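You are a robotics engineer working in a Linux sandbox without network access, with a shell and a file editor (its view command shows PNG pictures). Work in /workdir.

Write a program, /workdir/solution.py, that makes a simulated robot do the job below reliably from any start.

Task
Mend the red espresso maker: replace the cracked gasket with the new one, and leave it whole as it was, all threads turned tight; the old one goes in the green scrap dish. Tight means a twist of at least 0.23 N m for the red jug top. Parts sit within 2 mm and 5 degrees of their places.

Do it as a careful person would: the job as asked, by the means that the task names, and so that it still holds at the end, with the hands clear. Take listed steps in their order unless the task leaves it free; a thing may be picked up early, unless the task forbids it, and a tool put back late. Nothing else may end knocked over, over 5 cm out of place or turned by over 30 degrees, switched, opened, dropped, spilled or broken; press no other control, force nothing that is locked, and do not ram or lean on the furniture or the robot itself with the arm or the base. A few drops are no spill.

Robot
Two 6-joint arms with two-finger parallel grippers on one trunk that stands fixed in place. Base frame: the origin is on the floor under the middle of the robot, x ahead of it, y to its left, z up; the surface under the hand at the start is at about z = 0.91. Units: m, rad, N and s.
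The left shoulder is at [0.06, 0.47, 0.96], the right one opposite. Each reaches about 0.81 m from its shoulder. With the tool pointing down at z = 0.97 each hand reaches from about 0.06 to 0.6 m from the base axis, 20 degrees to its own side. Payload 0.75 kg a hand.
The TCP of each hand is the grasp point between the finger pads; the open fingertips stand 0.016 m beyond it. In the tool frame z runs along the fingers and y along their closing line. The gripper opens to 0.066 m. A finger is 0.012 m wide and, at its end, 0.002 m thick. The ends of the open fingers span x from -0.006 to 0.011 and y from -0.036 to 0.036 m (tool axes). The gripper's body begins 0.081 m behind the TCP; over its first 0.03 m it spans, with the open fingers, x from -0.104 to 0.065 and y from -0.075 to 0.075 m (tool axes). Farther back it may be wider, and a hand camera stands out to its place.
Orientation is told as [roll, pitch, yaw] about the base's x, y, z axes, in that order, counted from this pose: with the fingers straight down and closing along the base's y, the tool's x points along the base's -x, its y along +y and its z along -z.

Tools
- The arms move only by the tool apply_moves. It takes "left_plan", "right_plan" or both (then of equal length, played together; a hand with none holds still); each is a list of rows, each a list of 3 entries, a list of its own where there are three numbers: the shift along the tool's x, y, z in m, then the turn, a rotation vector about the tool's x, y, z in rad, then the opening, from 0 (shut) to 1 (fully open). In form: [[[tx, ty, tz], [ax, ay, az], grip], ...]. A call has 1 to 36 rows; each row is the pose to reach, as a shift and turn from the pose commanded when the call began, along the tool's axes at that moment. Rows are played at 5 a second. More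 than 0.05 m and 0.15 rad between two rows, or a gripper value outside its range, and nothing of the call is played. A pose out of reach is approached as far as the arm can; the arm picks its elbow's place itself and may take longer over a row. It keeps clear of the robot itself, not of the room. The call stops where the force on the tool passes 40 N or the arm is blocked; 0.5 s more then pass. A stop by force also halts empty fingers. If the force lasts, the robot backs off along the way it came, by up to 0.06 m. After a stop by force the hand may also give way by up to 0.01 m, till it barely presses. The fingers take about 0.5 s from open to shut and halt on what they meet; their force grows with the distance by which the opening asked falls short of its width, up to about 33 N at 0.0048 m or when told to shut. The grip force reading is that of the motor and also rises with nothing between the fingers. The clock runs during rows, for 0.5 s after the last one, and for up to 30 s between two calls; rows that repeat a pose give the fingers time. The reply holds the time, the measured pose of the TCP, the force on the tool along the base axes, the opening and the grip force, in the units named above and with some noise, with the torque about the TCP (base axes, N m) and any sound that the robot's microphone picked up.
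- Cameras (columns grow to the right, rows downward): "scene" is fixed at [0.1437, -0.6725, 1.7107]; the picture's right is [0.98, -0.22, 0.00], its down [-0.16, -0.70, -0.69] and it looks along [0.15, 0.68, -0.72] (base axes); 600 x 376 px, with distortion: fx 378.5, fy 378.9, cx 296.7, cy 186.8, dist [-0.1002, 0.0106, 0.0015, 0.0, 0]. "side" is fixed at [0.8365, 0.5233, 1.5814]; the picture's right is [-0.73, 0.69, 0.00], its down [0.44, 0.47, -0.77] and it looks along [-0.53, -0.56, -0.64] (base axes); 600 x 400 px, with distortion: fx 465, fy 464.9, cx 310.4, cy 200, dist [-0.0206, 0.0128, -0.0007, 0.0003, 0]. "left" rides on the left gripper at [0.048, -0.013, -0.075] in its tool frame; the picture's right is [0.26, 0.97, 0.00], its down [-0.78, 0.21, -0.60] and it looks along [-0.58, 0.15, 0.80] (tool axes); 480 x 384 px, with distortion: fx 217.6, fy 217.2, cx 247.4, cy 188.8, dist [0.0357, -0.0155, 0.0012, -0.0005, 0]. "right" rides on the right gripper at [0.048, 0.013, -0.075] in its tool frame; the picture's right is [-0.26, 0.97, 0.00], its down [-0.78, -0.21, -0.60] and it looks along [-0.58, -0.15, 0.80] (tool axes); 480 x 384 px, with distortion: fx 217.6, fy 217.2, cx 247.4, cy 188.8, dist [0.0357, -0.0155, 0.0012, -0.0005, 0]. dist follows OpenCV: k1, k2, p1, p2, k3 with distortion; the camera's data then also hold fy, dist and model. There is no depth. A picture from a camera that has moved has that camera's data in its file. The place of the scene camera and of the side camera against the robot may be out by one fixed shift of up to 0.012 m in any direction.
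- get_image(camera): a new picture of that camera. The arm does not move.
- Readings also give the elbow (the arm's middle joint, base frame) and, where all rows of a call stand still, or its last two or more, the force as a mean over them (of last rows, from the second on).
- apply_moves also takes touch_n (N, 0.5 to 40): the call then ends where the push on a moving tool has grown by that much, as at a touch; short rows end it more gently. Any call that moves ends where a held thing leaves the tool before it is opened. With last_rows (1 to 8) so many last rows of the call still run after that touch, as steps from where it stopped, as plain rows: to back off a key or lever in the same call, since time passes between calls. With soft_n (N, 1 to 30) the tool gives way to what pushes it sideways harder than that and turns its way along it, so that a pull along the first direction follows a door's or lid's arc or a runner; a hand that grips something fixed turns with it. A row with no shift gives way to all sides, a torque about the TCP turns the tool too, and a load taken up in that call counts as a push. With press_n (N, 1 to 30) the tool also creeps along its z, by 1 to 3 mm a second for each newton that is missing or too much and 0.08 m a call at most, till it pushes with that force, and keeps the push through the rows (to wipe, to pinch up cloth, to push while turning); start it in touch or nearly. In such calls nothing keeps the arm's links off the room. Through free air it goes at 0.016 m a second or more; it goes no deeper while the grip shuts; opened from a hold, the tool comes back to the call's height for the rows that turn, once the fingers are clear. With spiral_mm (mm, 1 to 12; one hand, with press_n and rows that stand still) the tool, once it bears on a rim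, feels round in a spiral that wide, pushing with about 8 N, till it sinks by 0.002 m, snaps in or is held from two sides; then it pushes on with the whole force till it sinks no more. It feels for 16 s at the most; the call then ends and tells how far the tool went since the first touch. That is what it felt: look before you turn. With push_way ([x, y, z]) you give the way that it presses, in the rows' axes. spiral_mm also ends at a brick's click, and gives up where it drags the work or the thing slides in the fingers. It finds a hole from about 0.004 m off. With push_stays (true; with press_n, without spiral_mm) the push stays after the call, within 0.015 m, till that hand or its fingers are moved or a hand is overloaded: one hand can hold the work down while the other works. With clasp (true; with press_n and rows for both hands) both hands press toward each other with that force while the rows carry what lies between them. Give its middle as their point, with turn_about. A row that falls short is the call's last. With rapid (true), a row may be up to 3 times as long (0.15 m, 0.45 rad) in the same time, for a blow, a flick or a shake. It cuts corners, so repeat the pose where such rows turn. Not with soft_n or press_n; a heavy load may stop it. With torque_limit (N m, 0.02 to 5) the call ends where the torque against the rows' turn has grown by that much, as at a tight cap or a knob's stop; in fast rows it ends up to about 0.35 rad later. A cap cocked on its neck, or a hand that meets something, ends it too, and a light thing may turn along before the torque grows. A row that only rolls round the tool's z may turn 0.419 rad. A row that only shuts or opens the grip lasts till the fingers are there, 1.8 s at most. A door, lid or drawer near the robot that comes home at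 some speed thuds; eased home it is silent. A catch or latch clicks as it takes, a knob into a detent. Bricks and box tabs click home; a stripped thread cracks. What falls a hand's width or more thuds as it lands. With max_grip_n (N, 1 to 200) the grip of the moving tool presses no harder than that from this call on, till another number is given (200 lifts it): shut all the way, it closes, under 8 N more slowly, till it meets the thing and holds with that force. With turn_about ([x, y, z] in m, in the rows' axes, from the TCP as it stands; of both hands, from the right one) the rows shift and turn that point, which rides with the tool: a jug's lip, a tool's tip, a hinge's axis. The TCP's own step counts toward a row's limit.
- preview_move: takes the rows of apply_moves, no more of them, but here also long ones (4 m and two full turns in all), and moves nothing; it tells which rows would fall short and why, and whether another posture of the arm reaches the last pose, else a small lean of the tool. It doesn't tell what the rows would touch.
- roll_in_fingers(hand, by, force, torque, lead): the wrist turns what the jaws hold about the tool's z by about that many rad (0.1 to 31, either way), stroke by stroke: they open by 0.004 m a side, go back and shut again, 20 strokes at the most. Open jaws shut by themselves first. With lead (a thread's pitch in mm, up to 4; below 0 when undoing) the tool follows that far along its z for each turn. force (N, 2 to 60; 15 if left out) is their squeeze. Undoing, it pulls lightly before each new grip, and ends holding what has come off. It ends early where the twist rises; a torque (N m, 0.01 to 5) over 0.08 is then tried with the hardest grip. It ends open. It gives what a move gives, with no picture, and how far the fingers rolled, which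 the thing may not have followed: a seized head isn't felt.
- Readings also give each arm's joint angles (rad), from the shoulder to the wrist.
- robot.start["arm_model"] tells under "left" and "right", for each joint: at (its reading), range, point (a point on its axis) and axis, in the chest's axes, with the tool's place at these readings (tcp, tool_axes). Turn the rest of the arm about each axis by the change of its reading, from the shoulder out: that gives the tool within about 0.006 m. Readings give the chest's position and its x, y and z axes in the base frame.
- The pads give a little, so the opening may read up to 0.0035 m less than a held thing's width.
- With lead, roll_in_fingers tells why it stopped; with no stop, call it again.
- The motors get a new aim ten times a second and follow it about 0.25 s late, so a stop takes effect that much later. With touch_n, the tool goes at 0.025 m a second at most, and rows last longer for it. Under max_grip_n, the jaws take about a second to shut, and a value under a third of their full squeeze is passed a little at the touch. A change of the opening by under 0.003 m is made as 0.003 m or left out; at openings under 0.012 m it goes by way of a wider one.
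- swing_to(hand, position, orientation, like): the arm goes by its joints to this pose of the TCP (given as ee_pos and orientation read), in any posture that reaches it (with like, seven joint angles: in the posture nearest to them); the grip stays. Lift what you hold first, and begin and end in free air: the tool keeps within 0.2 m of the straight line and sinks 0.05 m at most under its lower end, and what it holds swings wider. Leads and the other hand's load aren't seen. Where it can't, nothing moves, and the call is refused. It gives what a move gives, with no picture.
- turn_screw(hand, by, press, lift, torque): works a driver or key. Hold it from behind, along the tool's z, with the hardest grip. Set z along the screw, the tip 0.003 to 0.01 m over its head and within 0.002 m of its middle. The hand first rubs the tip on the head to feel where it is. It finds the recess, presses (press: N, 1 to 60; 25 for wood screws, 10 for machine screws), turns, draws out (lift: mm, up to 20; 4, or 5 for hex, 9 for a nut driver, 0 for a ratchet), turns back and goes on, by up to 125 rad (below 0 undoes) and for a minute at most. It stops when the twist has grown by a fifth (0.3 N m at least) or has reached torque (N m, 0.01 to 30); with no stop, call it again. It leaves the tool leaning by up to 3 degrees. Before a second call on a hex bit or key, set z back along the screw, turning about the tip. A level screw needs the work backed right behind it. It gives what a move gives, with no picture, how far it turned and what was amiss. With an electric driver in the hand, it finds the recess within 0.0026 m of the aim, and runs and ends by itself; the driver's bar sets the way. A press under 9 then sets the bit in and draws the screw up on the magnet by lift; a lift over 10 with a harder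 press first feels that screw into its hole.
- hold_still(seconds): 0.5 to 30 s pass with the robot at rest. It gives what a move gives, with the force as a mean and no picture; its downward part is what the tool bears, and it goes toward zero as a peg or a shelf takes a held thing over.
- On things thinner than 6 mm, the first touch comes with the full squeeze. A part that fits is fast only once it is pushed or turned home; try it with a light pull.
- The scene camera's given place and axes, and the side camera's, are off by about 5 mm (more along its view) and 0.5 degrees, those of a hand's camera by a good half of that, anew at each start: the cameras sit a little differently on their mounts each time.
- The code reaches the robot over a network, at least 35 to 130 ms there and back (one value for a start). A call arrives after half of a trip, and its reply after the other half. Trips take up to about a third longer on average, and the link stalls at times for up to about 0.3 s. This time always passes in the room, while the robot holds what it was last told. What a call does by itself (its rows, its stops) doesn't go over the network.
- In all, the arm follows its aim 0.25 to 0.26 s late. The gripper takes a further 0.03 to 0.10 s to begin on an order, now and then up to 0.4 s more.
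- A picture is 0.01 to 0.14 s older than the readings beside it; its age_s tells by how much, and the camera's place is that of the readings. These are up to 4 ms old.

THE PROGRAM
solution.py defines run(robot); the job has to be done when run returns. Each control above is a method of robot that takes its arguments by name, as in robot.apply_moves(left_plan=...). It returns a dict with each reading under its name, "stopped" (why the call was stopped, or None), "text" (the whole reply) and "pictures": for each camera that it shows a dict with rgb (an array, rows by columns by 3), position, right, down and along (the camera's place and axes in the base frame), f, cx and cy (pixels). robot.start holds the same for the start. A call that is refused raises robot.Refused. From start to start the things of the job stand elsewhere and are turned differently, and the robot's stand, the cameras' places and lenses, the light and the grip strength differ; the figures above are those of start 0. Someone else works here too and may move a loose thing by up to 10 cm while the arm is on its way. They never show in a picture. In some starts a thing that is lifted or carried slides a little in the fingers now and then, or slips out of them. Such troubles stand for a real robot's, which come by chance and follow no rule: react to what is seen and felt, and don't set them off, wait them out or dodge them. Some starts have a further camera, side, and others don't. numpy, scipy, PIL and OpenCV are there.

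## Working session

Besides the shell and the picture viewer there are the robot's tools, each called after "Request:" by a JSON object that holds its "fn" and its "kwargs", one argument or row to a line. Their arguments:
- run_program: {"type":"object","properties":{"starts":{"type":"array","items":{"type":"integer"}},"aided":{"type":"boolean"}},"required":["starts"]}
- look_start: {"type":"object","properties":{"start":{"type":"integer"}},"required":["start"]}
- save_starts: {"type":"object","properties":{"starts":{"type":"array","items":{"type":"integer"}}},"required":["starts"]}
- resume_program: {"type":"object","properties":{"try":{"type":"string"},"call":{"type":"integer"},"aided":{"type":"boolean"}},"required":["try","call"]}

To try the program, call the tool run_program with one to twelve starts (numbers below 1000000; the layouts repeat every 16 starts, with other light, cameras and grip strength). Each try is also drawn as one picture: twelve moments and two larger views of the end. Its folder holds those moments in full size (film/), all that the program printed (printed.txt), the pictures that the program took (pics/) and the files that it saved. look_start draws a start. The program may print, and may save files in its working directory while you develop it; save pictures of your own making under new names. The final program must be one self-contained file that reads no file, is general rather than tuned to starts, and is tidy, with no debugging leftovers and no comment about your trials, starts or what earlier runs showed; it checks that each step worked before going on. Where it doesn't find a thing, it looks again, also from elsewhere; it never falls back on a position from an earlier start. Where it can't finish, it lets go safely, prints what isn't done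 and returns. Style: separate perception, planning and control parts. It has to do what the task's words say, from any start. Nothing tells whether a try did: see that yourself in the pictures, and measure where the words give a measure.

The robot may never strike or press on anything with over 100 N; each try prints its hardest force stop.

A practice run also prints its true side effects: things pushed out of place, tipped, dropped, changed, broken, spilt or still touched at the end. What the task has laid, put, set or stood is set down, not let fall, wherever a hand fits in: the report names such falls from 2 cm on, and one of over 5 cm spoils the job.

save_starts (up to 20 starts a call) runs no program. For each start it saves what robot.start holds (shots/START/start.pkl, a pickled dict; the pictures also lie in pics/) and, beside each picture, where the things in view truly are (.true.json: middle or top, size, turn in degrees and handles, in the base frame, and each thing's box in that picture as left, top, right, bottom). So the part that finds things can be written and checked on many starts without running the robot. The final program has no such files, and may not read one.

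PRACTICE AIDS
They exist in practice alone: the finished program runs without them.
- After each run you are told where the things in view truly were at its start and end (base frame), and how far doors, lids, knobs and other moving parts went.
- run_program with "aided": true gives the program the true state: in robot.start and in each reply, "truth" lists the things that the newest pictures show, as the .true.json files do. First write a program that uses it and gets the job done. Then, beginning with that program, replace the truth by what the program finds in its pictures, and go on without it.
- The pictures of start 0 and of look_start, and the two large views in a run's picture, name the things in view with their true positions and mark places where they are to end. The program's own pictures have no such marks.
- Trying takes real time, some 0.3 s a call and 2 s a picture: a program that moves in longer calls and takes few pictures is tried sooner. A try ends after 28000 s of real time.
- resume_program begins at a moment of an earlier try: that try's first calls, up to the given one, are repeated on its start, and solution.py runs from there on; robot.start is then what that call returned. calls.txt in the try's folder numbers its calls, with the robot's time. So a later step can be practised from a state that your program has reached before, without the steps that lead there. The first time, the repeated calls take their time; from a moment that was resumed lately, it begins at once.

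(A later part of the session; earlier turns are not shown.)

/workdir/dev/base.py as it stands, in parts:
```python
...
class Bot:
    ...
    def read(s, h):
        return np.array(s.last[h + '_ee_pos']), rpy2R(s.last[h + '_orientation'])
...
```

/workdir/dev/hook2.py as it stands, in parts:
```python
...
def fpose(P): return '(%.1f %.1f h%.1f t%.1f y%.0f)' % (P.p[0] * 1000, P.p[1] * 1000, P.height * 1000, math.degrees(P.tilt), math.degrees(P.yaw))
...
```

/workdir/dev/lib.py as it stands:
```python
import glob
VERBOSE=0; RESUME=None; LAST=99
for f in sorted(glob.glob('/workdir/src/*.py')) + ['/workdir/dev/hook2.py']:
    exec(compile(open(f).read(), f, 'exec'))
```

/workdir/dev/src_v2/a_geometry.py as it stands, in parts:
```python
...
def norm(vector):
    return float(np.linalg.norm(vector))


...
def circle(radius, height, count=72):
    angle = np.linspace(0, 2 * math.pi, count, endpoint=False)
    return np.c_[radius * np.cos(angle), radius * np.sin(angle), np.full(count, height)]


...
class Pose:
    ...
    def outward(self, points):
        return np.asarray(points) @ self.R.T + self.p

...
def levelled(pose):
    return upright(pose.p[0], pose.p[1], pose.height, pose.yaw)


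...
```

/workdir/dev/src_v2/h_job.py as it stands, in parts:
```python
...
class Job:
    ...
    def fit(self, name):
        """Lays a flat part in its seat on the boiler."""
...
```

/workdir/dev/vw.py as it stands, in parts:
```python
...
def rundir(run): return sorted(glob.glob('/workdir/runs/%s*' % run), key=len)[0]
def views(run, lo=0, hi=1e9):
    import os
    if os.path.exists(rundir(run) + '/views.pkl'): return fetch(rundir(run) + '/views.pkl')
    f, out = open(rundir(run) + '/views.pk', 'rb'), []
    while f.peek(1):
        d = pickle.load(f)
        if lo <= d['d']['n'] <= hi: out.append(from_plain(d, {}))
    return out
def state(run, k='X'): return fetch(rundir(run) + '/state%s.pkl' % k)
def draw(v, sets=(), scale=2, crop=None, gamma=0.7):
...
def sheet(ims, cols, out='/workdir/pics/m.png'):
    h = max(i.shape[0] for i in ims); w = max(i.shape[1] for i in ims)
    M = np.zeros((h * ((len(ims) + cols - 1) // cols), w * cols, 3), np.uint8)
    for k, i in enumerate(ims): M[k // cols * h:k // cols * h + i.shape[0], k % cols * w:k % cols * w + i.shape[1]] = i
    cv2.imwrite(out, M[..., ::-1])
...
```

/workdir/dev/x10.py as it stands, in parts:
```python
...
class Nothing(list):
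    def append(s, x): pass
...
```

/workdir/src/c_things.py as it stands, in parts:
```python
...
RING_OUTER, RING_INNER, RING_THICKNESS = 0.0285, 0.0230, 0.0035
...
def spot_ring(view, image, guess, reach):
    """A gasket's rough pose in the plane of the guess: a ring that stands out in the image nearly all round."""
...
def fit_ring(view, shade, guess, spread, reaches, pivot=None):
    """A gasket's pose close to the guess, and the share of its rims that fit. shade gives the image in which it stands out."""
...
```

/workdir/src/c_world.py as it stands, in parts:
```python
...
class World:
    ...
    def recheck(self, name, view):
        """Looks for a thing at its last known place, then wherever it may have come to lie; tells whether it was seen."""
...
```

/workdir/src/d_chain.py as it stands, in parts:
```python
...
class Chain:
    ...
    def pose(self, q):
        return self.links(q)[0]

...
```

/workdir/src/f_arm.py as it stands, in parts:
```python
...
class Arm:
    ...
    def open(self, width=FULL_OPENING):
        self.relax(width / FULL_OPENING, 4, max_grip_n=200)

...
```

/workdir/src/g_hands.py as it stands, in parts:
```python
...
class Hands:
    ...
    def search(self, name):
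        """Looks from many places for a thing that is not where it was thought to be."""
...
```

```bash
cd /workdir; cat src/f_arm.py src/a_geometry.py
```

```text
# ----------------------------------------------------------------------------
# Control: one arm
# ----------------------------------------------------------------------------

class Link:
    """The robot, with its latest readings."""

    def __init__(self, robot):
        self.robot = robot
        self.readings = robot.start

    def call(self, name, **arguments):
        try:
            reply = getattr(self.robot, name)(**arguments)
        except self.robot.Refused as refusal:
            raise Setback(f"{name} was refused: {refusal}")
        if "left_ee_pos" in reply:
            self.readings = reply
        return reply

    def view(self, camera):
        return View(camera, self.call("get_image", camera=camera)["pictures"][camera])


class Arm:
    """Moves a hand to true poses. The joints' zero errors are learned from located pictures, and the friction's
    dead band is made up for in the commands."""

    def __init__(self, link, hand, counter):
        self.link, self.hand, self.counter = link, hand, counter
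        start = link.robot.start
        self.chain = Chain(start, hand)
        self.nominal_mount = self.chain.tool.inverse() @ View(hand, start["pictures"][hand]).told
        self.mount = self.nominal_mount
        self.forget()
        self.command = self.read_q()
        self.grip = min(1.0, self.opening / FULL_OPENING)
        self.stickiness = np.full((2, 6), 0.85)

    # What is known about the arm

    def reading(self, name):
        return self.link.readings[f"{self.hand}_{name}"]

    @property
    def opening(self):
        return float(self.reading("opening"))

    def read_q(self):
        """The joint angles, whose readings come in coarse steps, refined by the reading of the tool's pose."""
        q = np.array(self.reading("joint angles"))[JOINTS]
        pose, jacobian = self.chain.jacobian(q)
        miss = pose.step_to(Pose(self.reading("ee_pos"), tool_axes(*self.reading("orientation"))))
        noise = np.diag(np.repeat([0.2, 2.5], 3) ** 2)
        return q + jacobian.T @ np.linalg.solve(jacobian @ jacobian.T + noise, miss)

    @property
    def wrist_torque(self):
        return float(STIFFNESS[5] * abs(self.read_q() - self.command)[5])

    @property
    def balls(self):
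        return hand_balls(self.pose, self.opening)

    def forget(self):
        self.errors = np.zeros(9)
        self.doubt = np.diag(np.r_[0.02, 0.02, 0.03, 0.06, 0.04, 0.04, 0.008, 0.008, 0.004] ** 2)
        self.learned_at = None

    def pose_at(self, q):
        return self.chain.pose(q + self.errors[:6]).shifted(self.errors[6:])

    @property
    def pose(self):
        return self.pose_at(self.read_q())

    def q_for(self, goal, near=None):
        near = self.read_q() if near is None else near
        q, miss = self.chain.solve(goal.shifted(-self.errors[6:]), near + self.errors[:6])
        return q - self.errors[:6], miss

    def learn(self, view):
        """Kalman step on the joints' zero errors and the arm's place in the map."""
        if self.learned_at is not None:
            moved = np.minimum(np.abs(view.q - self.learned_at), 0.3) + 0.01
            self.doubt = self.doubt + np.diag(np.r_[moved * 0.02 ** 2, [moved.max() * 0.001 ** 2] * 3])
        self.learned_at = view.q
        seen = view.pose @ self.mount.inverse()
        before = self.errors
        for _ in range(2):
            jacobian = np.c_[self.chain.jacobian(view.q + self.errors[:6])[1], np.eye(6)[:, :3]]
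            miss = self.pose_at(view.q).step_to(seen) + jacobian @ (self.errors - before)
            noise = np.diag(np.repeat([0.0002, 0.001], 3) ** 2)
            gain = self.doubt @ jacobian.T @ np.linalg.inv(jacobian @ self.doubt @ jacobian.T + noise)
            self.errors = before + gain @ miss
        self.doubt = (np.eye(9) - gain @ jacobian) @ self.doubt

    def look(self):
        """A picture from this hand, located on the counter if that can be done."""
        view = self.link.view(self.hand)
        view.q, view.opening, view.mount = self.read_q(), self.opening, self.mount
        view.pose = self.pose @ self.mount
        if self.counter.locate(view, wide=self.learned_at is None):
            self.learn(view)
        return view

    # Moves

    def sag_and_band(self, q):
        lever = self.chain.load(q)
        sag = lever * [0, 0.07, 0.027, 0, 0, 0]
        band = np.array([0.003, 0.004, 0.004, 0.004, 0.005, 0.005]) + np.abs(lever) * [0, 0.055, 0.025, 0, 0, 0]
        return sag, band

    def _rows(self, commands, grip):
        base = self.chain.pose(self.command).inverse()
        steps = [base @ self.chain.pose(q) for q in commands]
        return [[step.p.tolist(), turn_of(step.R).tolist(), float(grip)] for step in steps]

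    def play(self, commands, grip=None, **options):
        """Sends joint commands as rows; tells why the call was stopped, if it was."""
        self.grip = self.grip if grip is None else grip
        for first in range(0, len(commands), 36):
            part = commands[first:first + 36]
            reply = self.link.call("apply_moves", **{f"{self.hand}_plan": self._rows(part, self.grip)}, **options)
            self.command = part[-1]
            if reply["stopped"]:
                self.command = self.read_q()
                with suppress(Setback):
                    self.swing(self.command)
                return reply["stopped"]
        return None

    def _spaced(self, commands, stride=0.04, twist=0.12):
        """The commands with more put between them where a row would be too long."""
        spaced, last = [], self.command
        for q in commands:
            step = self.chain.pose(last).step_to(self.chain.pose(q))
            count = max(1, math.ceil(max(norm(step[:3]) / stride, norm(step[3:]) / twist, np.abs(q - last).max() / 0.3)))
            spaced += [last + (q - last) * k / count for k in range(1, count + 1)]
            last = q
        return spaced

    def _led(self, path):
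        """Commands that bring the joints along a path in spite of sag and friction."""
        commands, at = [], self.read_q()
        for q in path:
            sag, band = self.sag_and_band(q)
            commands.append(q - sag + band * np.clip((q - at) / 0.003, -1, 1))
            at = np.where(np.abs(q - at) > 0.003, q, at)
        return commands

    def follow(self, poses, rest=1):
        """Goes through poses that lie close together, and stays some rows at the last one."""
        q, path = self.read_q(), []
        for pose in poses:
            q, miss = self.q_for(pose, q)
            if miss > 0.002:
                raise Setback(f"the {self.hand} arm does not reach")
            path.append(q)
        commands = self._spaced(self._led(path))
        return self.play(commands + commands[-1:] * rest)

    def move(self, goal, stride=0.015, twist=0.1):
        return self.follow(between(self.pose, goal, stride, twist))

    def rise(self, height, stride=0.01):
        return self.move(self.pose.shifted(UP * height), stride)

    def hinge(self, point, height):
        """Raises or lowers a point of the tool by the shoulder alone. The other joints stay stuck, so nothing strays."""
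        q = self.read_q()
        shares = np.linspace(0, 1, 2 + int(abs(height) / 0.003))[1:]
        commands = self._spaced(self._led([self.chain.hinged(q, point, share * height) for share in shares]))
        return self.play(commands + commands[-1:])

    def screw(self, angle, rise, press):
        """Rolls the wrist about the vertical, while the tool presses down and rises with a thread."""
        first = self.read_q()
        last = self.q_for(self.pose.shifted(UP * rise))[0]
        last[5] += math.copysign(angle, angle * self.chain.jacobian(first)[1][5, 5])
        lead = self.chain.give(first, press) - self.sag_and_band(first)[0]
        return self.play(self._spaced([first + lead] * 2 + [last + lead] * 2))

    def swing(self, q):
        """Goes by the joints to these angles; this also fixes the commanded pose anew."""
        command = self._led([q])[0]
        pose = self.chain.pose(command)
        orientation = Rotation.from_matrix(pose.R @ TOOL_DOWN).as_euler("xyz")
        reply = self.link.call("swing_to", hand=self.hand, position=pose.p.tolist(), orientation=orientation.tolist(),
                               like=np.insert(command, 2, 0.0).tolist())
        self.command = self.read_q() if reply["stopped"] else command
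        if reply["stopped"]:
            raise Setback(f"the {self.hand} arm was stopped")

    def relax(self, grip=None, rows=1, press=0.0, **options):
        """Commands the place where the arm is, so that it neither creeps nor pushes, or only presses down."""
        q = self.read_q()
        command = q - self.sag_and_band(q)[0] + self.chain.give(q, press)
        return self.play(self._spaced([command]) + [command] * (rows - 1), grip, **options)

    def shut(self, force=200):
        self.play([self.command] * (3 if force > 30 else 6), 0.0, max_grip_n=force)
        return self.opening

    def open(self, width=FULL_OPENING):
        self.relax(width / FULL_OPENING, 4, max_grip_n=200)

    def miss(self, goal, point=TCP):
        """The step that a point of the tool lacks to a goal, along and about the goal's own axes."""
        return ((self.pose @ Pose(point)).step_to(goal @ Pose(point)).reshape(2, 3) @ goal.R).ravel()

    def settle(self, goal, slack, point=TCP, tries=20):
        """Fine positioning in free air, till a point of the tool misses by less than the slack on each of its axes."""
        for attempt in range(tries):
            q, miss = self.read_q(), self.miss(goal, point) / slack
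            if np.abs(miss).max() < 1:
                if attempt:
                    return True
                self.relax()
                continue
            effect = np.kron(np.eye(2), goal.R.T) @ self.chain.jacobian(q + self.errors[:6], point)[1] / slack[:, None]
            step = best_joint_step(effect, miss)
            way, driven = np.sign(step), np.flatnonzero(step)
            sag, band = self.sag_and_band(q)
            edges = (way > 0).astype(int), np.arange(6)
            rest = q + step - sag
            drive = self._spaced([rest + way * band * self.stickiness[edges]])
            if self.play(drive + drive[-1:] * 3 + [rest]):
                return False
            short = (q + step - self.read_q()) * way + 0.002 * (np.abs(self.read_q() - q) < 0.3 * np.abs(step))
            self.stickiness[edges] = np.clip(self.stickiness[edges] + 0.3 * np.isin(range(6), driven) * short / band, 0.4, 1.6)
        return False


import math
from collections import namedtuple
from contextlib import contextmanager, suppress

import cv2
import numpy as np
from scipy.ndimage import map_coordinates
from scipy.optimize import least_squares
from scipy.spatial.transform import Rotation

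HANDS = ("left", "right")
UP = np.array([0.0, 0.0, 1.0])
COUNTER = 0.91
FULL_OPENING = 0.066
TOOL_DOWN = np.diag([-1.0, 1.0, -1.0])


class Trouble(Exception):
    """A step did not work and could not be made good."""


class Setback(Trouble):
    """A step did not work, but may be tried again."""


class Missing(Setback):
    def __init__(self, name):
        super().__init__(f"the {name} is not where it was")
        self.name = name


# ----------------------------------------------------------------------------
# Geometry
# ----------------------------------------------------------------------------

def turn(vector):
    return cv2.Rodrigues(np.asarray(vector, float))[0]


def turn_of(matrix):
    return Rotation.from_matrix(matrix).as_rotvec()


def squared_up(matrix):
    u, _, vt = np.linalg.svd(matrix)
    return u @ vt


def unit(vector):
    return vector / np.maximum(np.linalg.norm(vector, axis=-1, keepdims=True), 1e-12)


def norm(vector):
    return float(np.linalg.norm(vector))


def wrapped(angle):
    return (angle + math.pi) % (2 * math.pi) - math.pi


def heading(angle):
    return np.array([math.cos(angle), math.sin(angle), 0.0])


def bearing(vector):
    return math.atan2(vector[1], vector[0])


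def tool_axes(roll, pitch, yaw):
    return Rotation.from_euler("xyz", [roll, pitch, yaw]).as_matrix() @ TOOL_DOWN


def circle(radius, height, count=72):
    angle = np.linspace(0, 2 * math.pi, count, endpoint=False)
    return np.c_[radius * np.cos(angle), radius * np.sin(angle), np.full(count, height)]


def disc(radius):
    return cv2.getStructuringElement(cv2.MORPH_ELLIPSE, (2 * radius + 1, 2 * radius + 1))


class Pose:
    """A place p and axes R (as columns)."""

    def __init__(self, p, R=None):
        self.p = np.array(p, float)
        self.R = np.eye(3) if R is None else np.array(R, float)

    def __matmul__(self, other):
        return Pose(self.p + self.R @ other.p, self.R @ other.R)

    def inverse(self):
        return Pose(-self.R.T @ self.p, self.R.T)

    def outward(self, points):
        return np.asarray(points) @ self.R.T + self.p

    def inward(self, points):
        return (np.asarray(points) - self.p) @ self.R

    def shifted(self, shift):
        return Pose(self.p + shift, self.R)

    def nudged(self, step):
        return Pose(self.p + step[:3], turn(step[3:]) @ self.R)

    def step_to(self, other):
        return np.r_[other.p - self.p, turn_of(other.R @ self.R.T)]

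    def swung(self, centre, vector):
        r = turn(vector)
        return Pose(centre + r @ (self.p - centre), r @ self.R)

    def spun(self, angle):
        return Pose(self.p, self.R @ turn(UP * angle))

    @property
    def height(self):
        return float(self.p[2] - COUNTER)

    @property
    def yaw(self):
        return bearing(self.R[:, 0])

    @property
    def tilt(self):
        return math.acos(min(1.0, self.R[2, 2]))


def upright(x, y, height=0.0, yaw=0.0):
    return Pose([x, y, COUNTER + height], turn(UP * yaw))


def levelled(pose):
    return upright(pose.p[0], pose.p[1], pose.height, pose.yaw)


def between(first, last, stride, twist):
    """Poses along the straight way from the first to the last, which is among them."""
    step = first.step_to(last)
    count = max(1, math.ceil(max(norm(step[:3]) / stride, norm(step[3:]) / twist)))
    return [first.nudged(step * k / count) for k in range(1, count + 1)]


def apart(first, second):
    """The distance between two poses, seen from above."""
    return norm((first.p - second.p)[:2])
```

```bash
cd /workdir; cat dev/vw.py; for s in 16 17 20 21 23 24 25 26 28 29 30 31; do echo "--- $s"; grep -E "SETBACK|TROUBLE|STOPPED|SOUND" runs/052_start$s/log.txt | cut -c1-130 | head -14; done
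```

```text
exec(open('/workdir/dev/lib.py').read())
def rundir(run): return sorted(glob.glob('/workdir/runs/%s*' % run), key=len)[0]
def views(run, lo=0, hi=1e9):
    import os
    if os.path.exists(rundir(run) + '/views.pkl'): return fetch(rundir(run) + '/views.pkl')
    f, out = open(rundir(run) + '/views.pk', 'rb'), []
    while f.peek(1):
        d = pickle.load(f)
        if lo <= d['d']['n'] <= hi: out.append(from_plain(d, {}))
    return out
def state(run, k='X'): return fetch(rundir(run) + '/state%s.pkl' % k)
def draw(v, sets=(), scale=2, crop=None, gamma=0.7):
    im = (255 * (v.rgb / 255.) ** gamma).astype(np.uint8)
    im = cv2.resize(im, None, fx=scale, fy=scale, interpolation=cv2.INTER_CUBIC)
    for pts, col in sets:
        for u in v.project(np.asarray(pts).reshape(-1, 3)):
            if abs(u).max() < 5000: cv2.circle(im, tuple(((u + 0.5) * scale - 0.5).round().astype(int).tolist()), 1, col, -1)
    if crop is not None:
        c = ((v.project(crop[0]) + 0.5) * scale).astype(int); h = crop[1]
        im = cv2.copyMakeBorder(im, 2 * h, 2 * h, 2 * h, 2 * h, cv2.BORDER_CONSTANT)[c[1] + h:c[1] + 3 * h, c[0] + h:c[0] + 3 * h].copy()
    cv2.putText(im, '%s %s' % (getattr(v, 'n', ''), v.camera), (4, 14), 0, 0.5, (255, 255, 0), 1)
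    return im
def sheet(ims, cols, out='/workdir/pics/m.png'):
    h = max(i.shape[0] for i in ims); w = max(i.shape[1] for i in ims)
    M = np.zeros((h * ((len(ims) + cols - 1) // cols), w * cols, 3), np.uint8)
    for k, i in enumerate(ims): M[k // cols * h:k // cols * h + i.shape[0], k % cols * w:k % cols * w + i.shape[1]] = i
    cv2.imwrite(out, M[..., ::-1])
if __name__ == '__main__' and len(sys.argv) > 2 and sys.argv[0].endswith('vw.py'):
    lo, hi = int(sys.argv[2]), int(sys.argv[3]); vs = [v for v in views(sys.argv[1], lo, hi) if lo <= v.n <= hi]
    sheet([draw(v, scale=float(sys.argv[4]) if len(sys.argv) > 4 else 1) for v in vs], min(len(vs), int(sys.argv[5]) if len(sys.argv) > 5 else 4))
--- 16
125 STOPPED stopped in row 3 (left hand): the held thing left the tool; the commanded pose is now the measured one
--- 17
110 STOPPED stopped in row 4 (left hand): the force on the tool passed its limit at 51 N (the readings are from after the stop); t
119 SETBACK the arm was stopped with the jug
139 STOPPED stopped in row 4 (left hand): the force on the tool passed its limit at 48 N (the readings are from after the stop); t
148 SETBACK the arm was stopped with the jug
255 SETBACK the boiler is not where it was
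902 STOPPED stopped in row 5 (left hand): the force on the tool passed its limit at 52 N (the readings are from after the stop); t
911 SETBACK the arm was stopped with the jug
1122 STOPPED stopped in row 3 (right hand): the held thing left the tool; the commanded pose is now the measured one
1127 SETBACK the hand was stopped at the jug's handle
--- 20
212 SETBACK the plate has moved
215 SETBACK the plate has moved
--- 21
175 STOPPED stopped in row 3 (left hand): the held thing left the tool; the commanded pose is now the measured one
--- 23
162 STOPPED stopped in row 3 (left hand): the held thing left the tool; the commanded pose is now the measured one
218 SETBACK the boiler is not where it was
--- 24
79 STOPPED stopped in row 4 (left hand): the force on the tool passed its limit at 48 N (the readings are from after the stop); th
88 SETBACK the arm was stopped with the jug
107 STOPPED stopped in row 4 (left hand): the force on the tool passed its limit at 52 N (the readings are from after the stop); t
115 SETBACK the arm was stopped with the jug
116 SETBACK swing_to was refused: it found no way there; nothing moved
117 SETBACK swing_to was refused: it found no way there; nothing moved
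557 SETBACK the jug is not where it was
--- 25
143 SETBACK the jug does not come off
--- 26
94 STOPPED stopped in row 4 (left hand): the force on the tool passed its limit at 60 N (the readings are from after the stop); th
102 SETBACK the arm was stopped with the jug
107 SETBACK the jug has moved
166 SETBACK the jug does not come off
316 SETBACK the boiler is not where it was
346 SETBACK the filter plate does not lie in its seat
371 SETBACK the boiler is not where it was
393 SETBACK the boiler is not where it was
419 SETBACK the boiler is not where it was
439 SETBACK the boiler is not where it was
439 == TROUBLE the boiler is not where it was
--- 28
153 SETBACK the jug does not come off
248 SETBACK the old gasket has moved
250 SETBACK the old gasket has moved
253 SETBACK the old gasket has moved
256 SETBACK the old gasket has moved
259 SETBACK the old gasket has moved
264 SETBACK the old gasket has moved
264 == TROUBLE the old gasket has moved
--- 29
149 STOPPED stopped in row 3 (left hand): the held thing left the tool; the commanded pose is now the measured one
225 SETBACK the plate has moved
244 SETBACK the boiler is not where it was
268 SETBACK the boiler is not where it was
290 SETBACK the boiler is not where it was
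--- 30
104 SETBACK the jug does not come off
108 SETBACK the jug has moved
179 STOPPED stopped in row 3 (left hand): the held thing left the tool; the commanded pose is now the measured one
488 SETBACK the jug does not come off
492 SETBACK the jug has moved
--- 31
263 SETBACK the jug has moved
```

```bash
cd /workdir; cut -c1-220 runs/052_start28/log.txt | tail -50
```

```text
0 == STEP 0 find the things pics 0 0s clock 0.0000
14 size 0.9948 0.9000
14 == STEP 1 take the jug off pics 7 57s clock 19.0000
14 setup right (408.2 -145.0 h0.0 t0.0 y-51) -18.0000
14 carry jug right True (408.2 -145.0 h0.0 t0.0 y-51)
29 jug height -0.0001
51 holder 0.0626
89 CRANK 6:23 13:20 20:19 27:11 35:09 52:08 69:02 72:10
89 twirl 4.8827 0.1054 -0.0003
93 likeness 40 0.4236 0.4299
100 valve (402.6 -149.7 h0.0 t0.0 y-44) -18.2757
100 setup right (402.6 -149.7 h0.0 t0.0 y-44) -18.0000
127    settle True 15 [ 0.1 -0.3 -0.1] mm [-0.4  0.4  0.4] deg
128 holder 0.0629
153 CRANK -19:08 -11:10 -3:09 3:09 11:05 16:06 23:04 40:05 48:04
153 SETBACK the jug does not come off
165 twirl 4.5475 0.1250 -0.0016
181 twirl 4.5475 0.1466 -0.0022
185 likeness 40 0.9959 -0.2485
194 jug height -0.0002
198 == STEP 2 lay the filter plate aside pics 38 655s clock 298.8000
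198 carry plate right True (485.0 -210.0 h3.1 t0.0 y-75)
219    settle True 15 [ 0.7 -0.6 -0. ] mm [ 0.3 -0.5 -0.1] deg
229 == STEP 3 put the cracked gasket in the dish pics 42 737s clock 345.8000
241 pinch 0.0006 0.0620 0.0623 0.0049 11.6000
245 carry old gasket right False (500.0 -15.0 h3.5 t0.0 y-165)
248 SETBACK the old gasket has moved
248 carry old gasket right False (500.0 -15.0 h3.5 t0.0 y-165)
250 SETBACK the old gasket has moved
250 carry old gasket right False (365.0 75.0 h3.5 t0.0 y75)
253 SETBACK the old gasket has moved
253 carry old gasket right False (515.0 0.0 h3.5 t0.0 y60)
256 SETBACK the old gasket has moved
256 carry old gasket right False (500.0 -15.0 h3.5 t0.0 y-165)
259 SETBACK the old gasket has moved
259 carry old gasket right False (500.0 -15.0 h3.5 t0.0 y-165)
264 SETBACK the old gasket has moved
264 == TROUBLE the old gasket has moved
264 TIME 815 cpu 37 {'swing_to': 117, 'get_image': 78, 'apply_moves': 560}
```

```bash
cd /workdir; cat > dev/q1.py <<'EOF'
exec(open('/workdir/dev/vw.py').read())
job = state('052_start28', 3); w = job.world
vs = views('052_start28', 229, 270)
ims=[]
for v in vs:
    ok = w.recheck('old gasket', v); P = w.places['old gasket']
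    t = [t for t in v.truth if 'cracked' in t['name']]
    print(v.n, v.camera, ok, fpose(P), P.R[:,2].round(3), fpose(w.places['boiler']), t and (t[0]['centre'], t[0].get('tilt'), t[0].get('foot_top_z')))
    ims.append(draw(v, [(P.outward(circle(RING_OUTER,0,40)), (0,255,0))], 1.5, (P.p, 200)))
sheet(ims, 4)
EOF
python3 dev/q1.py
```

```text
    recheck old gasket False (403.0 -153.4 h62.5 t0.0 y-60) 
229 right False (403.0 -153.4 h62.5 t0.0 y-60) [0. 0. 1.] (403.0 -153.4 h0.0 t0.0 y-60) ([0.399, -0.152, 0.971], 0, [0.969, 0.972])
233 right True (403.0 -153.2 h62.6 t0.0 y-60) [-0. -0.  1.] (403.5 -153.2 h0.0 t0.0 y-60) ([0.399, -0.152, 0.971], 0, [0.969, 0.972])
236 right True (403.1 -153.1 h62.5 t0.0 y-60) [-0. -0.  1.] (403.6 -153.1 h0.0 t0.0 y-60) ([0.399, -0.152, 0.971], 0, [0.969, 0.972])
245 right True (413.3 -159.8 h62.7 t9.1 y-60) [ 0.11  -0.114  0.987] (405.0 -151.5 h0.0 t0.0 y-60) ([0.409, -0.159, 0.971], 10, [0.963, 0.98])
248 right True (413.0 -159.6 h63.3 t0.0 y-60) [ 0. -0.  1.] (405.0 -151.5 h0.0 t0.0 y-60) ([0.409, -0.159, 0.971], 10, [0.963, 0.98])
250 right True (413.2 -159.8 h62.6 t7.0 y-60) [ 0.097 -0.075  0.992] (404.5 -151.9 h0.0 t0.0 y-60) ([0.409, -0.159, 0.971], 10, [0.963, 0.98])
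253 right True (413.3 -159.4 h59.1 t0.0 y-60) [ 0. -0.  1.] (404.5 -151.9 h0.0 t0.0 y-60) ([0.409, -0.159, 0.971], 10, [0.963, 0.98])
256 right True (413.1 -159.8 h62.3 t8.0 y-60) [ 0.098 -0.099  0.99 ] (404.5 -151.9 h0.0 t0.0 y-60) ([0.409, -0.159, 0.971], 10, [0.963, 0.98])
259 right True (413.0 -159.7 h63.2 t0.0 y-60) [ 0. -0.  1.] (404.5 -151.9 h0.0 t0.0 y-60) ([0.409, -0.159, 0.971], 10, [0.963, 0.98])
261 right True (413.2 -159.9 h63.0 t0.0 y-60) [ 0. -0.  1.] (404.5 -151.8 h0.0 t0.0 y-60) ([0.409, -0.159, 0.971], 10, [0.963, 0.98])
264 right True (413.2 -159.8 h62.7 t8.0 y-60) [ 0.104 -0.094  0.99 ] (404.5 -151.8 h0.0 t0.0 y-60) ([0.409, -0.159, 0.971], 10, [0.963, 0.98])
```

View /workdir/pics/m.png

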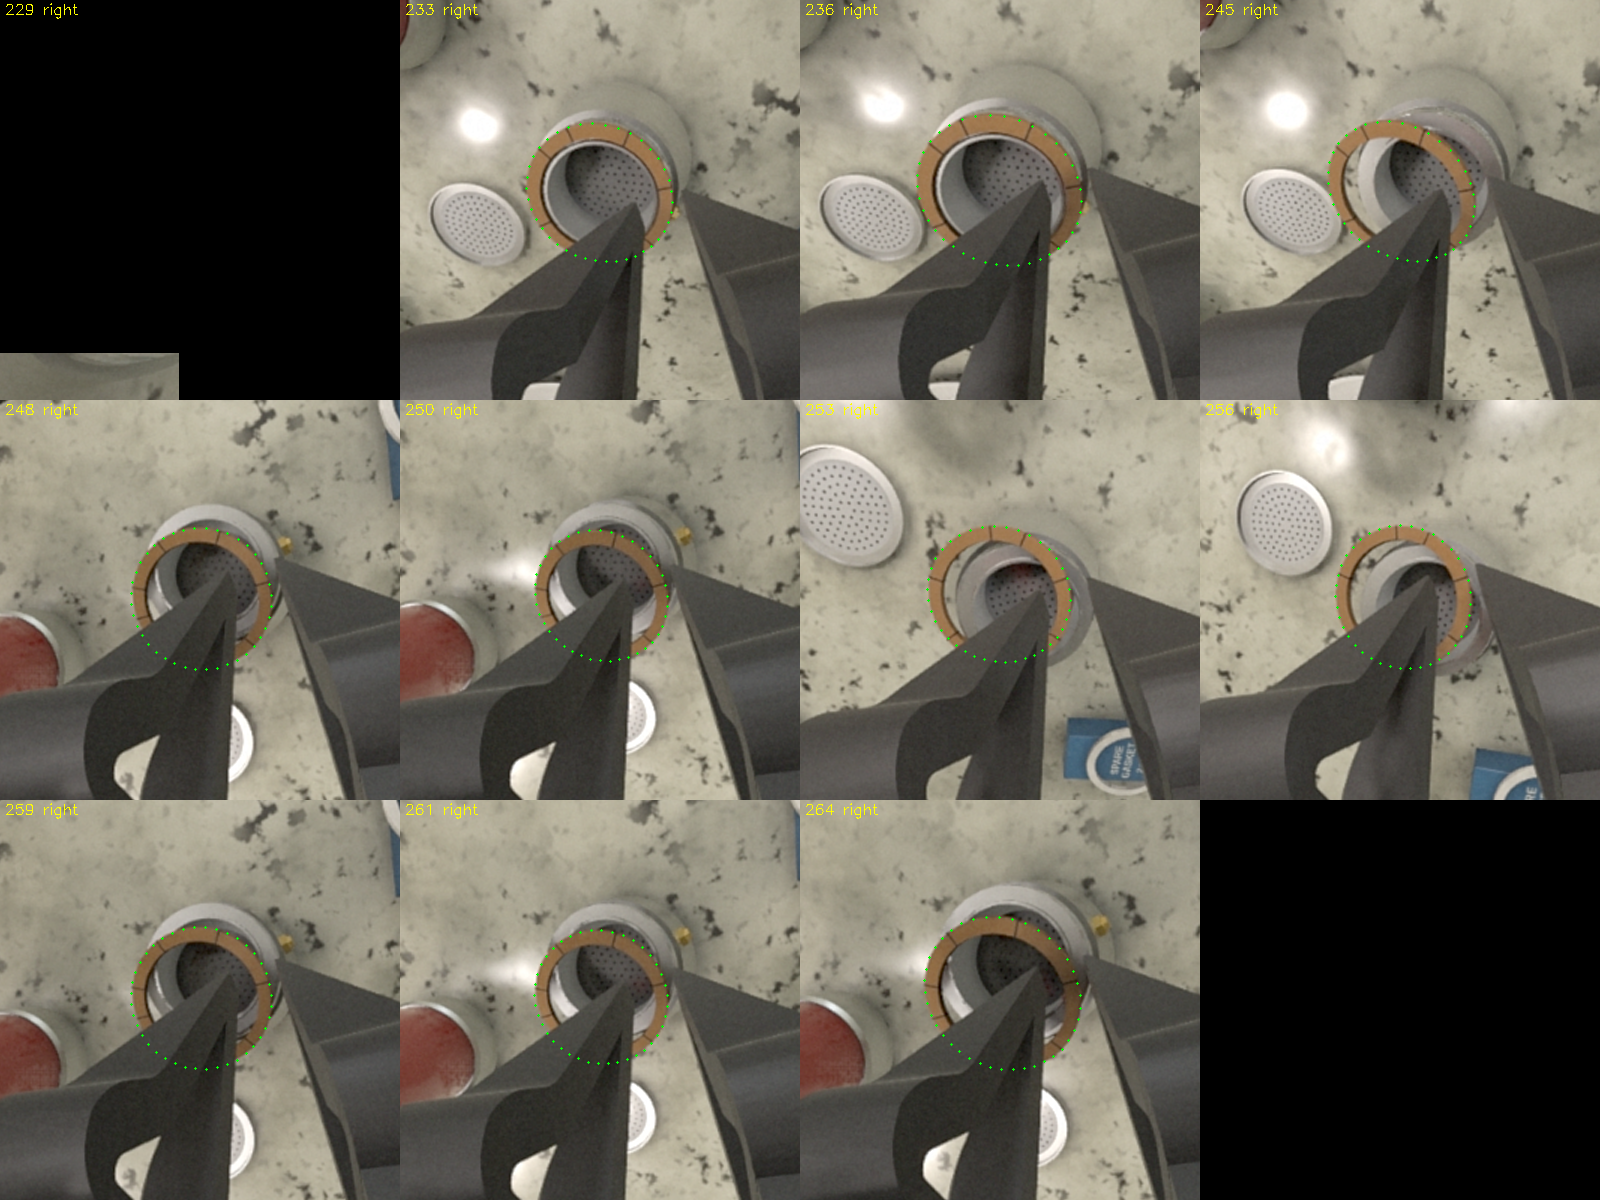

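```bash
cd /workdir; cat > dev/q2.py <<'EOF'
exec(open('/workdir/dev/vw.py').read())
import sys
for run in sys.argv[1:]:
  job = state(run, 3); w = job.world
  import re
  L = open(rundir(run)+'/log.txt').read()
  lo = int(re.search(r'(\d+) == STEP 3', L)[1]); m = re.search(r'(\d+) == STEP 4', L); hi = int(m[1]) if m else 9999
  vs = views(run, lo+1, hi)
  guess = w.places['old gasket']
  print(run)
  for v in vs:
    t = [t for t in v.truth if 'cracked' in t['name']]
    if not t or t[0]['centre'][2] < 0.96 or t[0]['centre'][2] > 0.975 or v.opening < 0.01: continue
    shade = brownness
    rough = spot_ring(v, shade(v), guess, 0.015)
    if rough is None: print(v.n, 'none'); continue
    first = max(2.5, 0.003 * v.focal[0] / norm(rough.p - v.pose.p))
    askew, askew_share = fit_ring(v, shade, rough, [0.005, 0.005, 0.005, 0.15, 0.15, 0], (first, first, 2.5, 2))
    level, level_share = max((fit_ring(v, shade, levelled(start), [0.005, 0.005, 0.003, 0, 0, 0], (2.5, 2.5, 2)) for start in (rough, askew)), key=lambda fit: fit[1])
    print(' ', v.n, fpose(askew), '%.2f' % askew_share, fpose(level), '%.2f' % level_share, t[0]['centre'], t[0].get('tilt'))
    guess = askew
EOF
python3 dev/q2.py 052_start28 052_start16 052_start17 052_start20 052_start21 052_start23 052_start24 052_start25 052_start26 052_start29 052_start30 052_start31
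```

```text
052_start28
  233 (403.0 -153.2 h62.6 t1.0 y-60) 0.98 (403.0 -153.2 h62.6 t0.0 y-60) 0.98 [0.399, -0.152, 0.971] 0
  236 (403.1 -153.2 h62.5 t1.2 y-60) 0.96 (403.1 -153.1 h62.5 t0.0 y-60) 0.97 [0.399, -0.152, 0.971] 0
  245 (413.3 -159.8 h62.7 t9.1 y-60) 0.98 (416.1 -160.8 h53.9 t0.0 y-60) 0.83 [0.409, -0.159, 0.971] 10
  248 (413.2 -159.6 h62.5 t7.6 y-60) 0.95 (413.0 -159.6 h63.3 t0.0 y-60) 0.92 [0.409, -0.159, 0.971] 10
  250 (413.2 -159.8 h62.6 t7.2 y-60) 0.95 (413.1 -160.0 h62.8 t0.0 y-60) 0.88 [0.409, -0.159, 0.971] 10
  253 (413.1 -159.9 h62.6 t9.0 y-60) 0.96 (413.3 -159.4 h59.1 t0.0 y-60) 0.95 [0.409, -0.159, 0.971] 10
  256 (413.0 -159.8 h62.4 t8.2 y-60) 0.98 (413.7 -159.8 h57.1 t0.0 y-60) 0.92 [0.409, -0.159, 0.971] 10
  259 (413.2 -159.6 h62.6 t7.8 y-60) 0.97 (413.0 -159.7 h63.2 t0.0 y-60) 0.94 [0.409, -0.159, 0.971] 10
  261 (413.2 -159.7 h62.7 t7.2 y-60) 0.94 (413.2 -159.9 h62.8 t0.0 y-60) 0.91 [0.409, -0.159, 0.971] 10
  264 (413.1 -159.8 h62.7 t8.1 y-60) 0.96 (413.1 -160.1 h62.7 t0.0 y-60) 0.85 [0.409, -0.159, 0.971] 10
052_start16
  119 (376.5 121.6 h62.7 t0.9 y42) 1.00 (376.5 121.6 h62.8 t0.0 y42) 1.00 [0.379, 0.118, 0.971] 0
  122 (376.5 121.7 h62.7 t0.6 y42) 0.98 (376.6 121.7 h62.5 t0.0 y42) 0.99 [0.379, 0.118, 0.971] 0
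  129 (378.2 120.3 h62.9 t1.1 y42) 0.99 (378.3 120.3 h62.7 t0.0 y42) 0.99 [0.381, 0.117, 0.971] 0
  137 (387.8 128.4 h62.8 t9.5 y42) 0.98 (390.3 129.3 h54.3 t0.0 y42) 0.83 [0.39, 0.125, 0.971] 10
  139 (387.7 128.4 h62.9 t9.1 y42) 0.97 (388.5 128.2 h57.6 t0.0 y42) 0.89 [0.39, 0.125, 0.971] 10
  142 (387.7 128.4 h62.8 t9.1 y42) 0.97 (388.3 128.1 h59.4 t0.0 y42) 0.77 [0.39, 0.125, 0.971] 10
052_start17
  197 (369.5 130.3 h63.2 t0.1 y77) 1.00 (369.5 130.3 h63.2 t0.0 y77) 1.00 [0.373, 0.132, 0.971] 0
  201 (369.6 130.4 h63.1 t0.7 y77) 0.97 (369.6 130.3 h62.9 t0.0 y77) 0.98 [0.373, 0.132, 0.971] 0
210 none
  213 (379.4 135.8 h63.2 t22.5 y79) 0.97 (379.6 135.4 h65.9 t0.0 y77) 0.58 [0.383, 0.137, 0.972] 23
  217 (379.4 135.8 h63.1 t22.2 y79) 0.94 (379.6 135.7 h67.3 t0.0 y79) 0.56 [0.383, 0.137, 0.972] 23
052_start20
  134 (353.2 219.8 h62.7 t0.2 y3) 1.00 (353.2 219.8 h62.6 t0.0 y3) 1.00 [0.354, 0.218, 0.971] 0
  137 (353.2 219.9 h62.8 t0.6 y3) 0.98 (353.2 219.9 h62.6 t0.0 y3) 0.98 [0.354, 0.218, 0.971] 0
  151 (359.2 224.0 h62.9 t0.5 y3) 1.00 (359.2 224.0 h62.8 t0.0 y3) 1.00 [0.36, 0.222, 0.971] 0
162 none
  165 (367.1 231.6 h63.3 t23.7 y0) 0.96 (366.0 230.7 h52.5 t0.0 y3) 0.61 [0.367, 0.229, 0.971] 25
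  168 (367.1 231.6 h63.3 t23.6 y0) 0.95 (367.4 232.1 h69.0 t0.0 y0) 0.51 [0.367, 0.229, 0.971] 25
052_start21
  149 (320.3 93.1 h63.1 t0.3 y55) 1.00 (320.3 93.1 h63.0 t0.0 y55) 1.00 [0.319, 0.098, 0.971] 0
  152 (320.4 93.2 h63.0 t0.7 y55) 0.99 (320.4 93.2 h62.8 t0.0 y55) 0.99 [0.319, 0.098, 0.971] 0
  179 (321.7 90.6 h63.1 t0.9 y55) 0.98 (321.7 90.5 h63.0 t0.0 y55) 0.98 [0.321, 0.096, 0.971] 0
193 none
  196 (333.4 94.9 h62.5 t23.9 y57) 0.96 (332.6 94.1 h59.4 t0.0 y55) 0.65 [0.332, 0.099, 0.971] 25
  200 (333.4 94.9 h62.7 t24.0 y57) 0.96 (333.8 95.0 h68.7 t0.0 y57) 0.58 [0.332, 0.099, 0.971] 25
052_start23
  146 (423.7 178.0 h62.7 t0.8 y5) 1.00 (423.7 178.0 h62.7 t0.0 y5) 1.00 [0.42, 0.178, 0.971] 0
  149 (423.6 178.0 h62.7 t1.1 y5) 1.00 (423.7 178.0 h62.6 t0.0 y5) 1.00 [0.42, 0.178, 0.971] 0
  166 (425.7 176.4 h63.0 t1.0 y5) 1.00 (425.8 176.3 h62.8 t0.0 y5) 1.00 [0.422, 0.176, 0.971] 0
177 none
  180 (433.9 185.7 h63.0 t23.3 y3) 0.98 (433.9 185.7 h65.0 t0.0 y5) 0.60 [0.43, 0.185, 0.971] 24
  183 (433.9 185.7 h63.1 t23.2 y3) 0.94 (434.6 185.8 h61.9 t0.0 y3) 0.58 [0.43, 0.185, 0.971] 24
052_start24
  168 (334.7 139.4 h62.9 t1.4 y58) 1.00 (334.7 139.4 h62.8 t0.0 y58) 1.00 [0.337, 0.139, 0.971] 0
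  171 (334.6 139.4 h62.9 t1.1 y58) 0.95 (334.7 139.4 h62.6 t0.0 y58) 0.96 [0.337, 0.139, 0.971] 0
  177 (336.3 139.8 h62.8 t1.6 y58) 0.98 (336.4 139.9 h62.7 t0.0 y58) 0.98 [0.339, 0.14, 0.971] 0
  185 (336.7 139.7 h62.6 t0.7 y58) 1.00 (336.7 139.7 h62.7 t0.0 y58) 0.99 [0.339, 0.14, 0.971] 0
  191 (345.6 147.6 h63.1 t21.2 y59) 1.00 (348.4 148.7 h58.5 t0.0 y59) 0.48 [0.348, 0.147, 0.972] 21
  194 (345.3 147.5 h62.7 t19.9 y59) 0.97 (344.8 146.8 h60.0 t0.0 y59) 0.60 [0.348, 0.147, 0.972] 21
  197 (345.4 147.4 h63.0 t19.8 y59) 0.95 (345.6 147.2 h65.7 t0.0 y59) 0.53 [0.348, 0.147, 0.972] 21
052_start25
  208 (371.7 213.5 h62.9 t0.2 y48) 1.00 (371.6 213.5 h63.0 t0.0 y48) 1.00 [0.374, 0.214, 0.971] 0
  211 (371.7 213.5 h62.9 t0.5 y48) 0.99 (371.7 213.5 h62.9 t0.0 y48) 0.99 [0.374, 0.214, 0.971] 0
  219 (373.8 211.2 h63.0 t0.7 y48) 0.97 (373.8 211.2 h63.1 t0.0 y48) 0.97 [0.377, 0.212, 0.971] 0
  230 (375.8 209.1 h63.1 t0.7 y48) 0.96 (375.8 209.2 h63.2 t0.0 y48) 0.96 [0.379, 0.21, 0.971] 0
  248 (381.9 216.6 h63.8 t6.0 y48) 0.98 (382.8 216.9 h60.3 t0.0 y48) 0.89 [0.385, 0.217, 0.972] 6
  250 (382.0 216.7 h63.8 t6.3 y48) 0.97 (382.4 216.6 h61.2 t0.0 y48) 0.90 [0.385, 0.217, 0.972] 6
  253 (382.0 216.7 h63.5 t6.0 y48) 0.95 (382.4 216.6 h61.0 t0.0 y48) 0.83 [0.385, 0.217, 0.972] 6
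052_start26
  233 (336.1 91.2 h63.1 t0.9 y51) 0.98 (336.0 91.2 h63.3 t0.0 y51) 0.98 [0.335, 0.092, 0.971] 0
  239 (336.0 91.2 h63.0 t0.6 y51) 0.98 (336.0 91.3 h63.0 t0.0 y51) 0.98 [0.335, 0.092, 0.971] 0
  245 (337.2 91.8 h64.0 t2.6 y51) 0.94 (337.3 91.7 h63.1 t0.0 y51) 0.93 [0.336, 0.093, 0.972] 3
  253 (346.0 95.9 h63.0 t14.3 y52) 0.98 (347.1 96.2 h63.8 t0.0 y52) 0.63 [0.344, 0.097, 0.971] 14
  255 (346.0 95.9 h62.8 t13.5 y51) 0.97 (346.0 95.4 h56.8 t0.0 y52) 0.78 [0.344, 0.097, 0.971] 14
  258 (345.8 95.9 h62.8 t13.8 y51) 0.90 (345.9 96.0 h66.4 t0.0 y51) 0.68 [0.344, 0.097, 0.971] 14
052_start29
  136 (321.8 124.2 h62.7 t1.1 y-23) 1.00 (321.8 124.2 h62.6 t0.0 y-23) 1.00 [0.323, 0.124, 0.971] 0
  140 (321.7 124.1 h62.6 t1.4 y-23) 0.99 (321.8 124.2 h62.5 t0.0 y-23) 0.99 [0.323, 0.124, 0.971] 0
  153 (323.5 121.8 h62.9 t0.9 y-23) 0.98 (323.5 121.8 h62.7 t0.0 y-23) 0.99 [0.325, 0.122, 0.971] 0
  160 (332.7 127.4 h63.2 t8.2 y-23) 0.93 (333.6 127.3 h60.9 t0.0 y-23) 0.72 [0.334, 0.127, 0.971] 9
  162 (332.7 127.4 h63.1 t7.6 y-23) 0.97 (333.1 127.3 h59.5 t0.0 y-23) 0.88 [0.334, 0.127, 0.971] 9
  165 (332.6 127.4 h63.1 t7.8 y-23) 0.93 (333.2 127.4 h60.1 t0.0 y-23) 0.79 [0.334, 0.127, 0.971] 9
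052_start30
  166 (375.6 142.0 h62.9 t0.4 y89) 1.00 (375.6 142.0 h63.0 t0.0 y89) 1.00 [0.378, 0.143, 0.971] 0
  169 (375.6 142.1 h62.9 t0.2 y89) 0.98 (375.6 142.1 h62.8 t0.0 y89) 0.98 [0.378, 0.143, 0.971] 0
  174 (377.8 139.7 h62.8 t0.9 y89) 0.96 (377.8 139.7 h63.0 t0.0 y89) 0.96 [0.38, 0.141, 0.971] 0
  183 (378.9 138.7 h63.0 t0.9 y89) 0.97 (378.9 138.6 h63.1 t0.0 y89) 0.97 [0.381, 0.139, 0.971] 0
197 none
  200 (387.7 147.4 h63.1 t26.5 y92) 0.99 (388.0 147.3 h67.9 t0.0 y92) 0.55 [0.389, 0.148, 0.972] 27
  203 (387.6 147.4 h63.0 t26.3 y92) 0.96 (387.8 147.5 h67.7 t0.0 y92) 0.56 [0.389, 0.148, 0.972] 27
052_start31
  119 (378.0 135.5 h63.0 t0.6 y38) 1.00 (378.0 135.5 h62.9 t0.0 y38) 1.00 [0.379, 0.144, 0.971] 0
  123 (378.1 135.6 h63.0 t0.8 y38) 0.98 (378.2 135.6 h62.7 t0.0 y38) 0.99 [0.379, 0.144, 0.971] 0
  141 (387.5 142.9 h62.7 t20.0 y37) 0.99 (391.6 144.8 h51.8 t0.0 y37) 0.57 [0.389, 0.151, 0.971] 20
  143 (387.4 142.9 h62.9 t19.8 y37) 0.99 (387.6 142.8 h66.4 t0.0 y37) 0.61 [0.389, 0.151, 0.971] 20
  146 (387.5 142.9 h62.5 t19.5 y37) 0.96 (387.6 143.0 h67.1 t0.0 y37) 0.58 [0.389, 0.151, 0.971] 20
```

```bash
cd /workdir; awk '$1>=270' runs/052_start26/log.txt | cut -c1-200 | head -60; python3 dev/vw.py 052_start26 295 346 0.8 4
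```

```text
273 == STEP 4 fit the new gasket pics 57 855s clock 404.1000
273 carry new gasket left True (335.1 89.3 h62.5 t0.0 y66)
296 == STEP 5 put the filter plate back pics 62 918s clock 438.0000
296 carry plate left True (334.8 89.0 h64.4 t0.0 y51)
310    recheck boiler False (334.8 89.0 h0.0 t0.0 y51) T [0.334, 0.092, 0.939] y-101.0 t0 [0.91, 0.968]
316 SETBACK the boiler is not where it was
320 carry plate left True (335.4 89.0 h64.4 t0.0 y51)
346 SETBACK the filter plate does not lie in its seat
346 carry plate left True (335.0 89.4 h64.4 t0.0 y51)
365    recheck plate False (334.1 85.0 h66.0 t3.8 y51) T [0.354, 0.063, 0.991] y-107.0 t1 [0.988, 0.994]
365    recheck boiler False (335.0 89.4 h0.0 t0.0 y51) T [0.333, 0.091, 0.939] y-101.0 t0 [0.91, 0.968]
371 SETBACK the boiler is not where it was
373 carry plate left True (335.0 89.4 h64.4 t0.0 y51)
385    recheck plate False (334.7 83.9 h66.2 t3.2 y51) T [0.354, 0.062, 0.99] y-106.0 t3 [0.986, 0.994]
385    recheck boiler False (335.0 89.4 h0.0 t0.0 y51) T [0.333, 0.091, 0.939] y-101.0 t0 [0.91, 0.968]
393 SETBACK the boiler is not where it was
395 carry plate left True (335.0 89.4 h64.4 t0.0 y51)
413    recheck plate False (334.3 83.6 h65.9 t4.2 y50) T [0.354, 0.063, 0.99] y-107.0 t0 [0.987, 0.993]
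413    recheck boiler False (335.0 89.4 h0.0 t0.0 y51) T [0.333, 0.091, 0.939] y-101.0 t0 [0.91, 0.968]
419 SETBACK the boiler is not where it was
422 carry plate left True (335.0 89.4 h64.4 t0.0 y51)
433    recheck plate False (334.7 83.9 h66.1 t4.2 y50) T [0.353, 0.063, 0.991] y-106.0 t1 [0.988, 0.994]
433    recheck boiler False (335.0 89.4 h0.0 t0.0 y51) T [0.333, 0.091, 0.939] y-101.0 t0 [0.91, 0.968]
439 SETBACK the boiler is not where it was
439 == TROUBLE the boiler is not where it was
439 TIME 1292 cpu 58 {'swing_to': 152, 'get_image': 128, 'apply_moves': 935}
```

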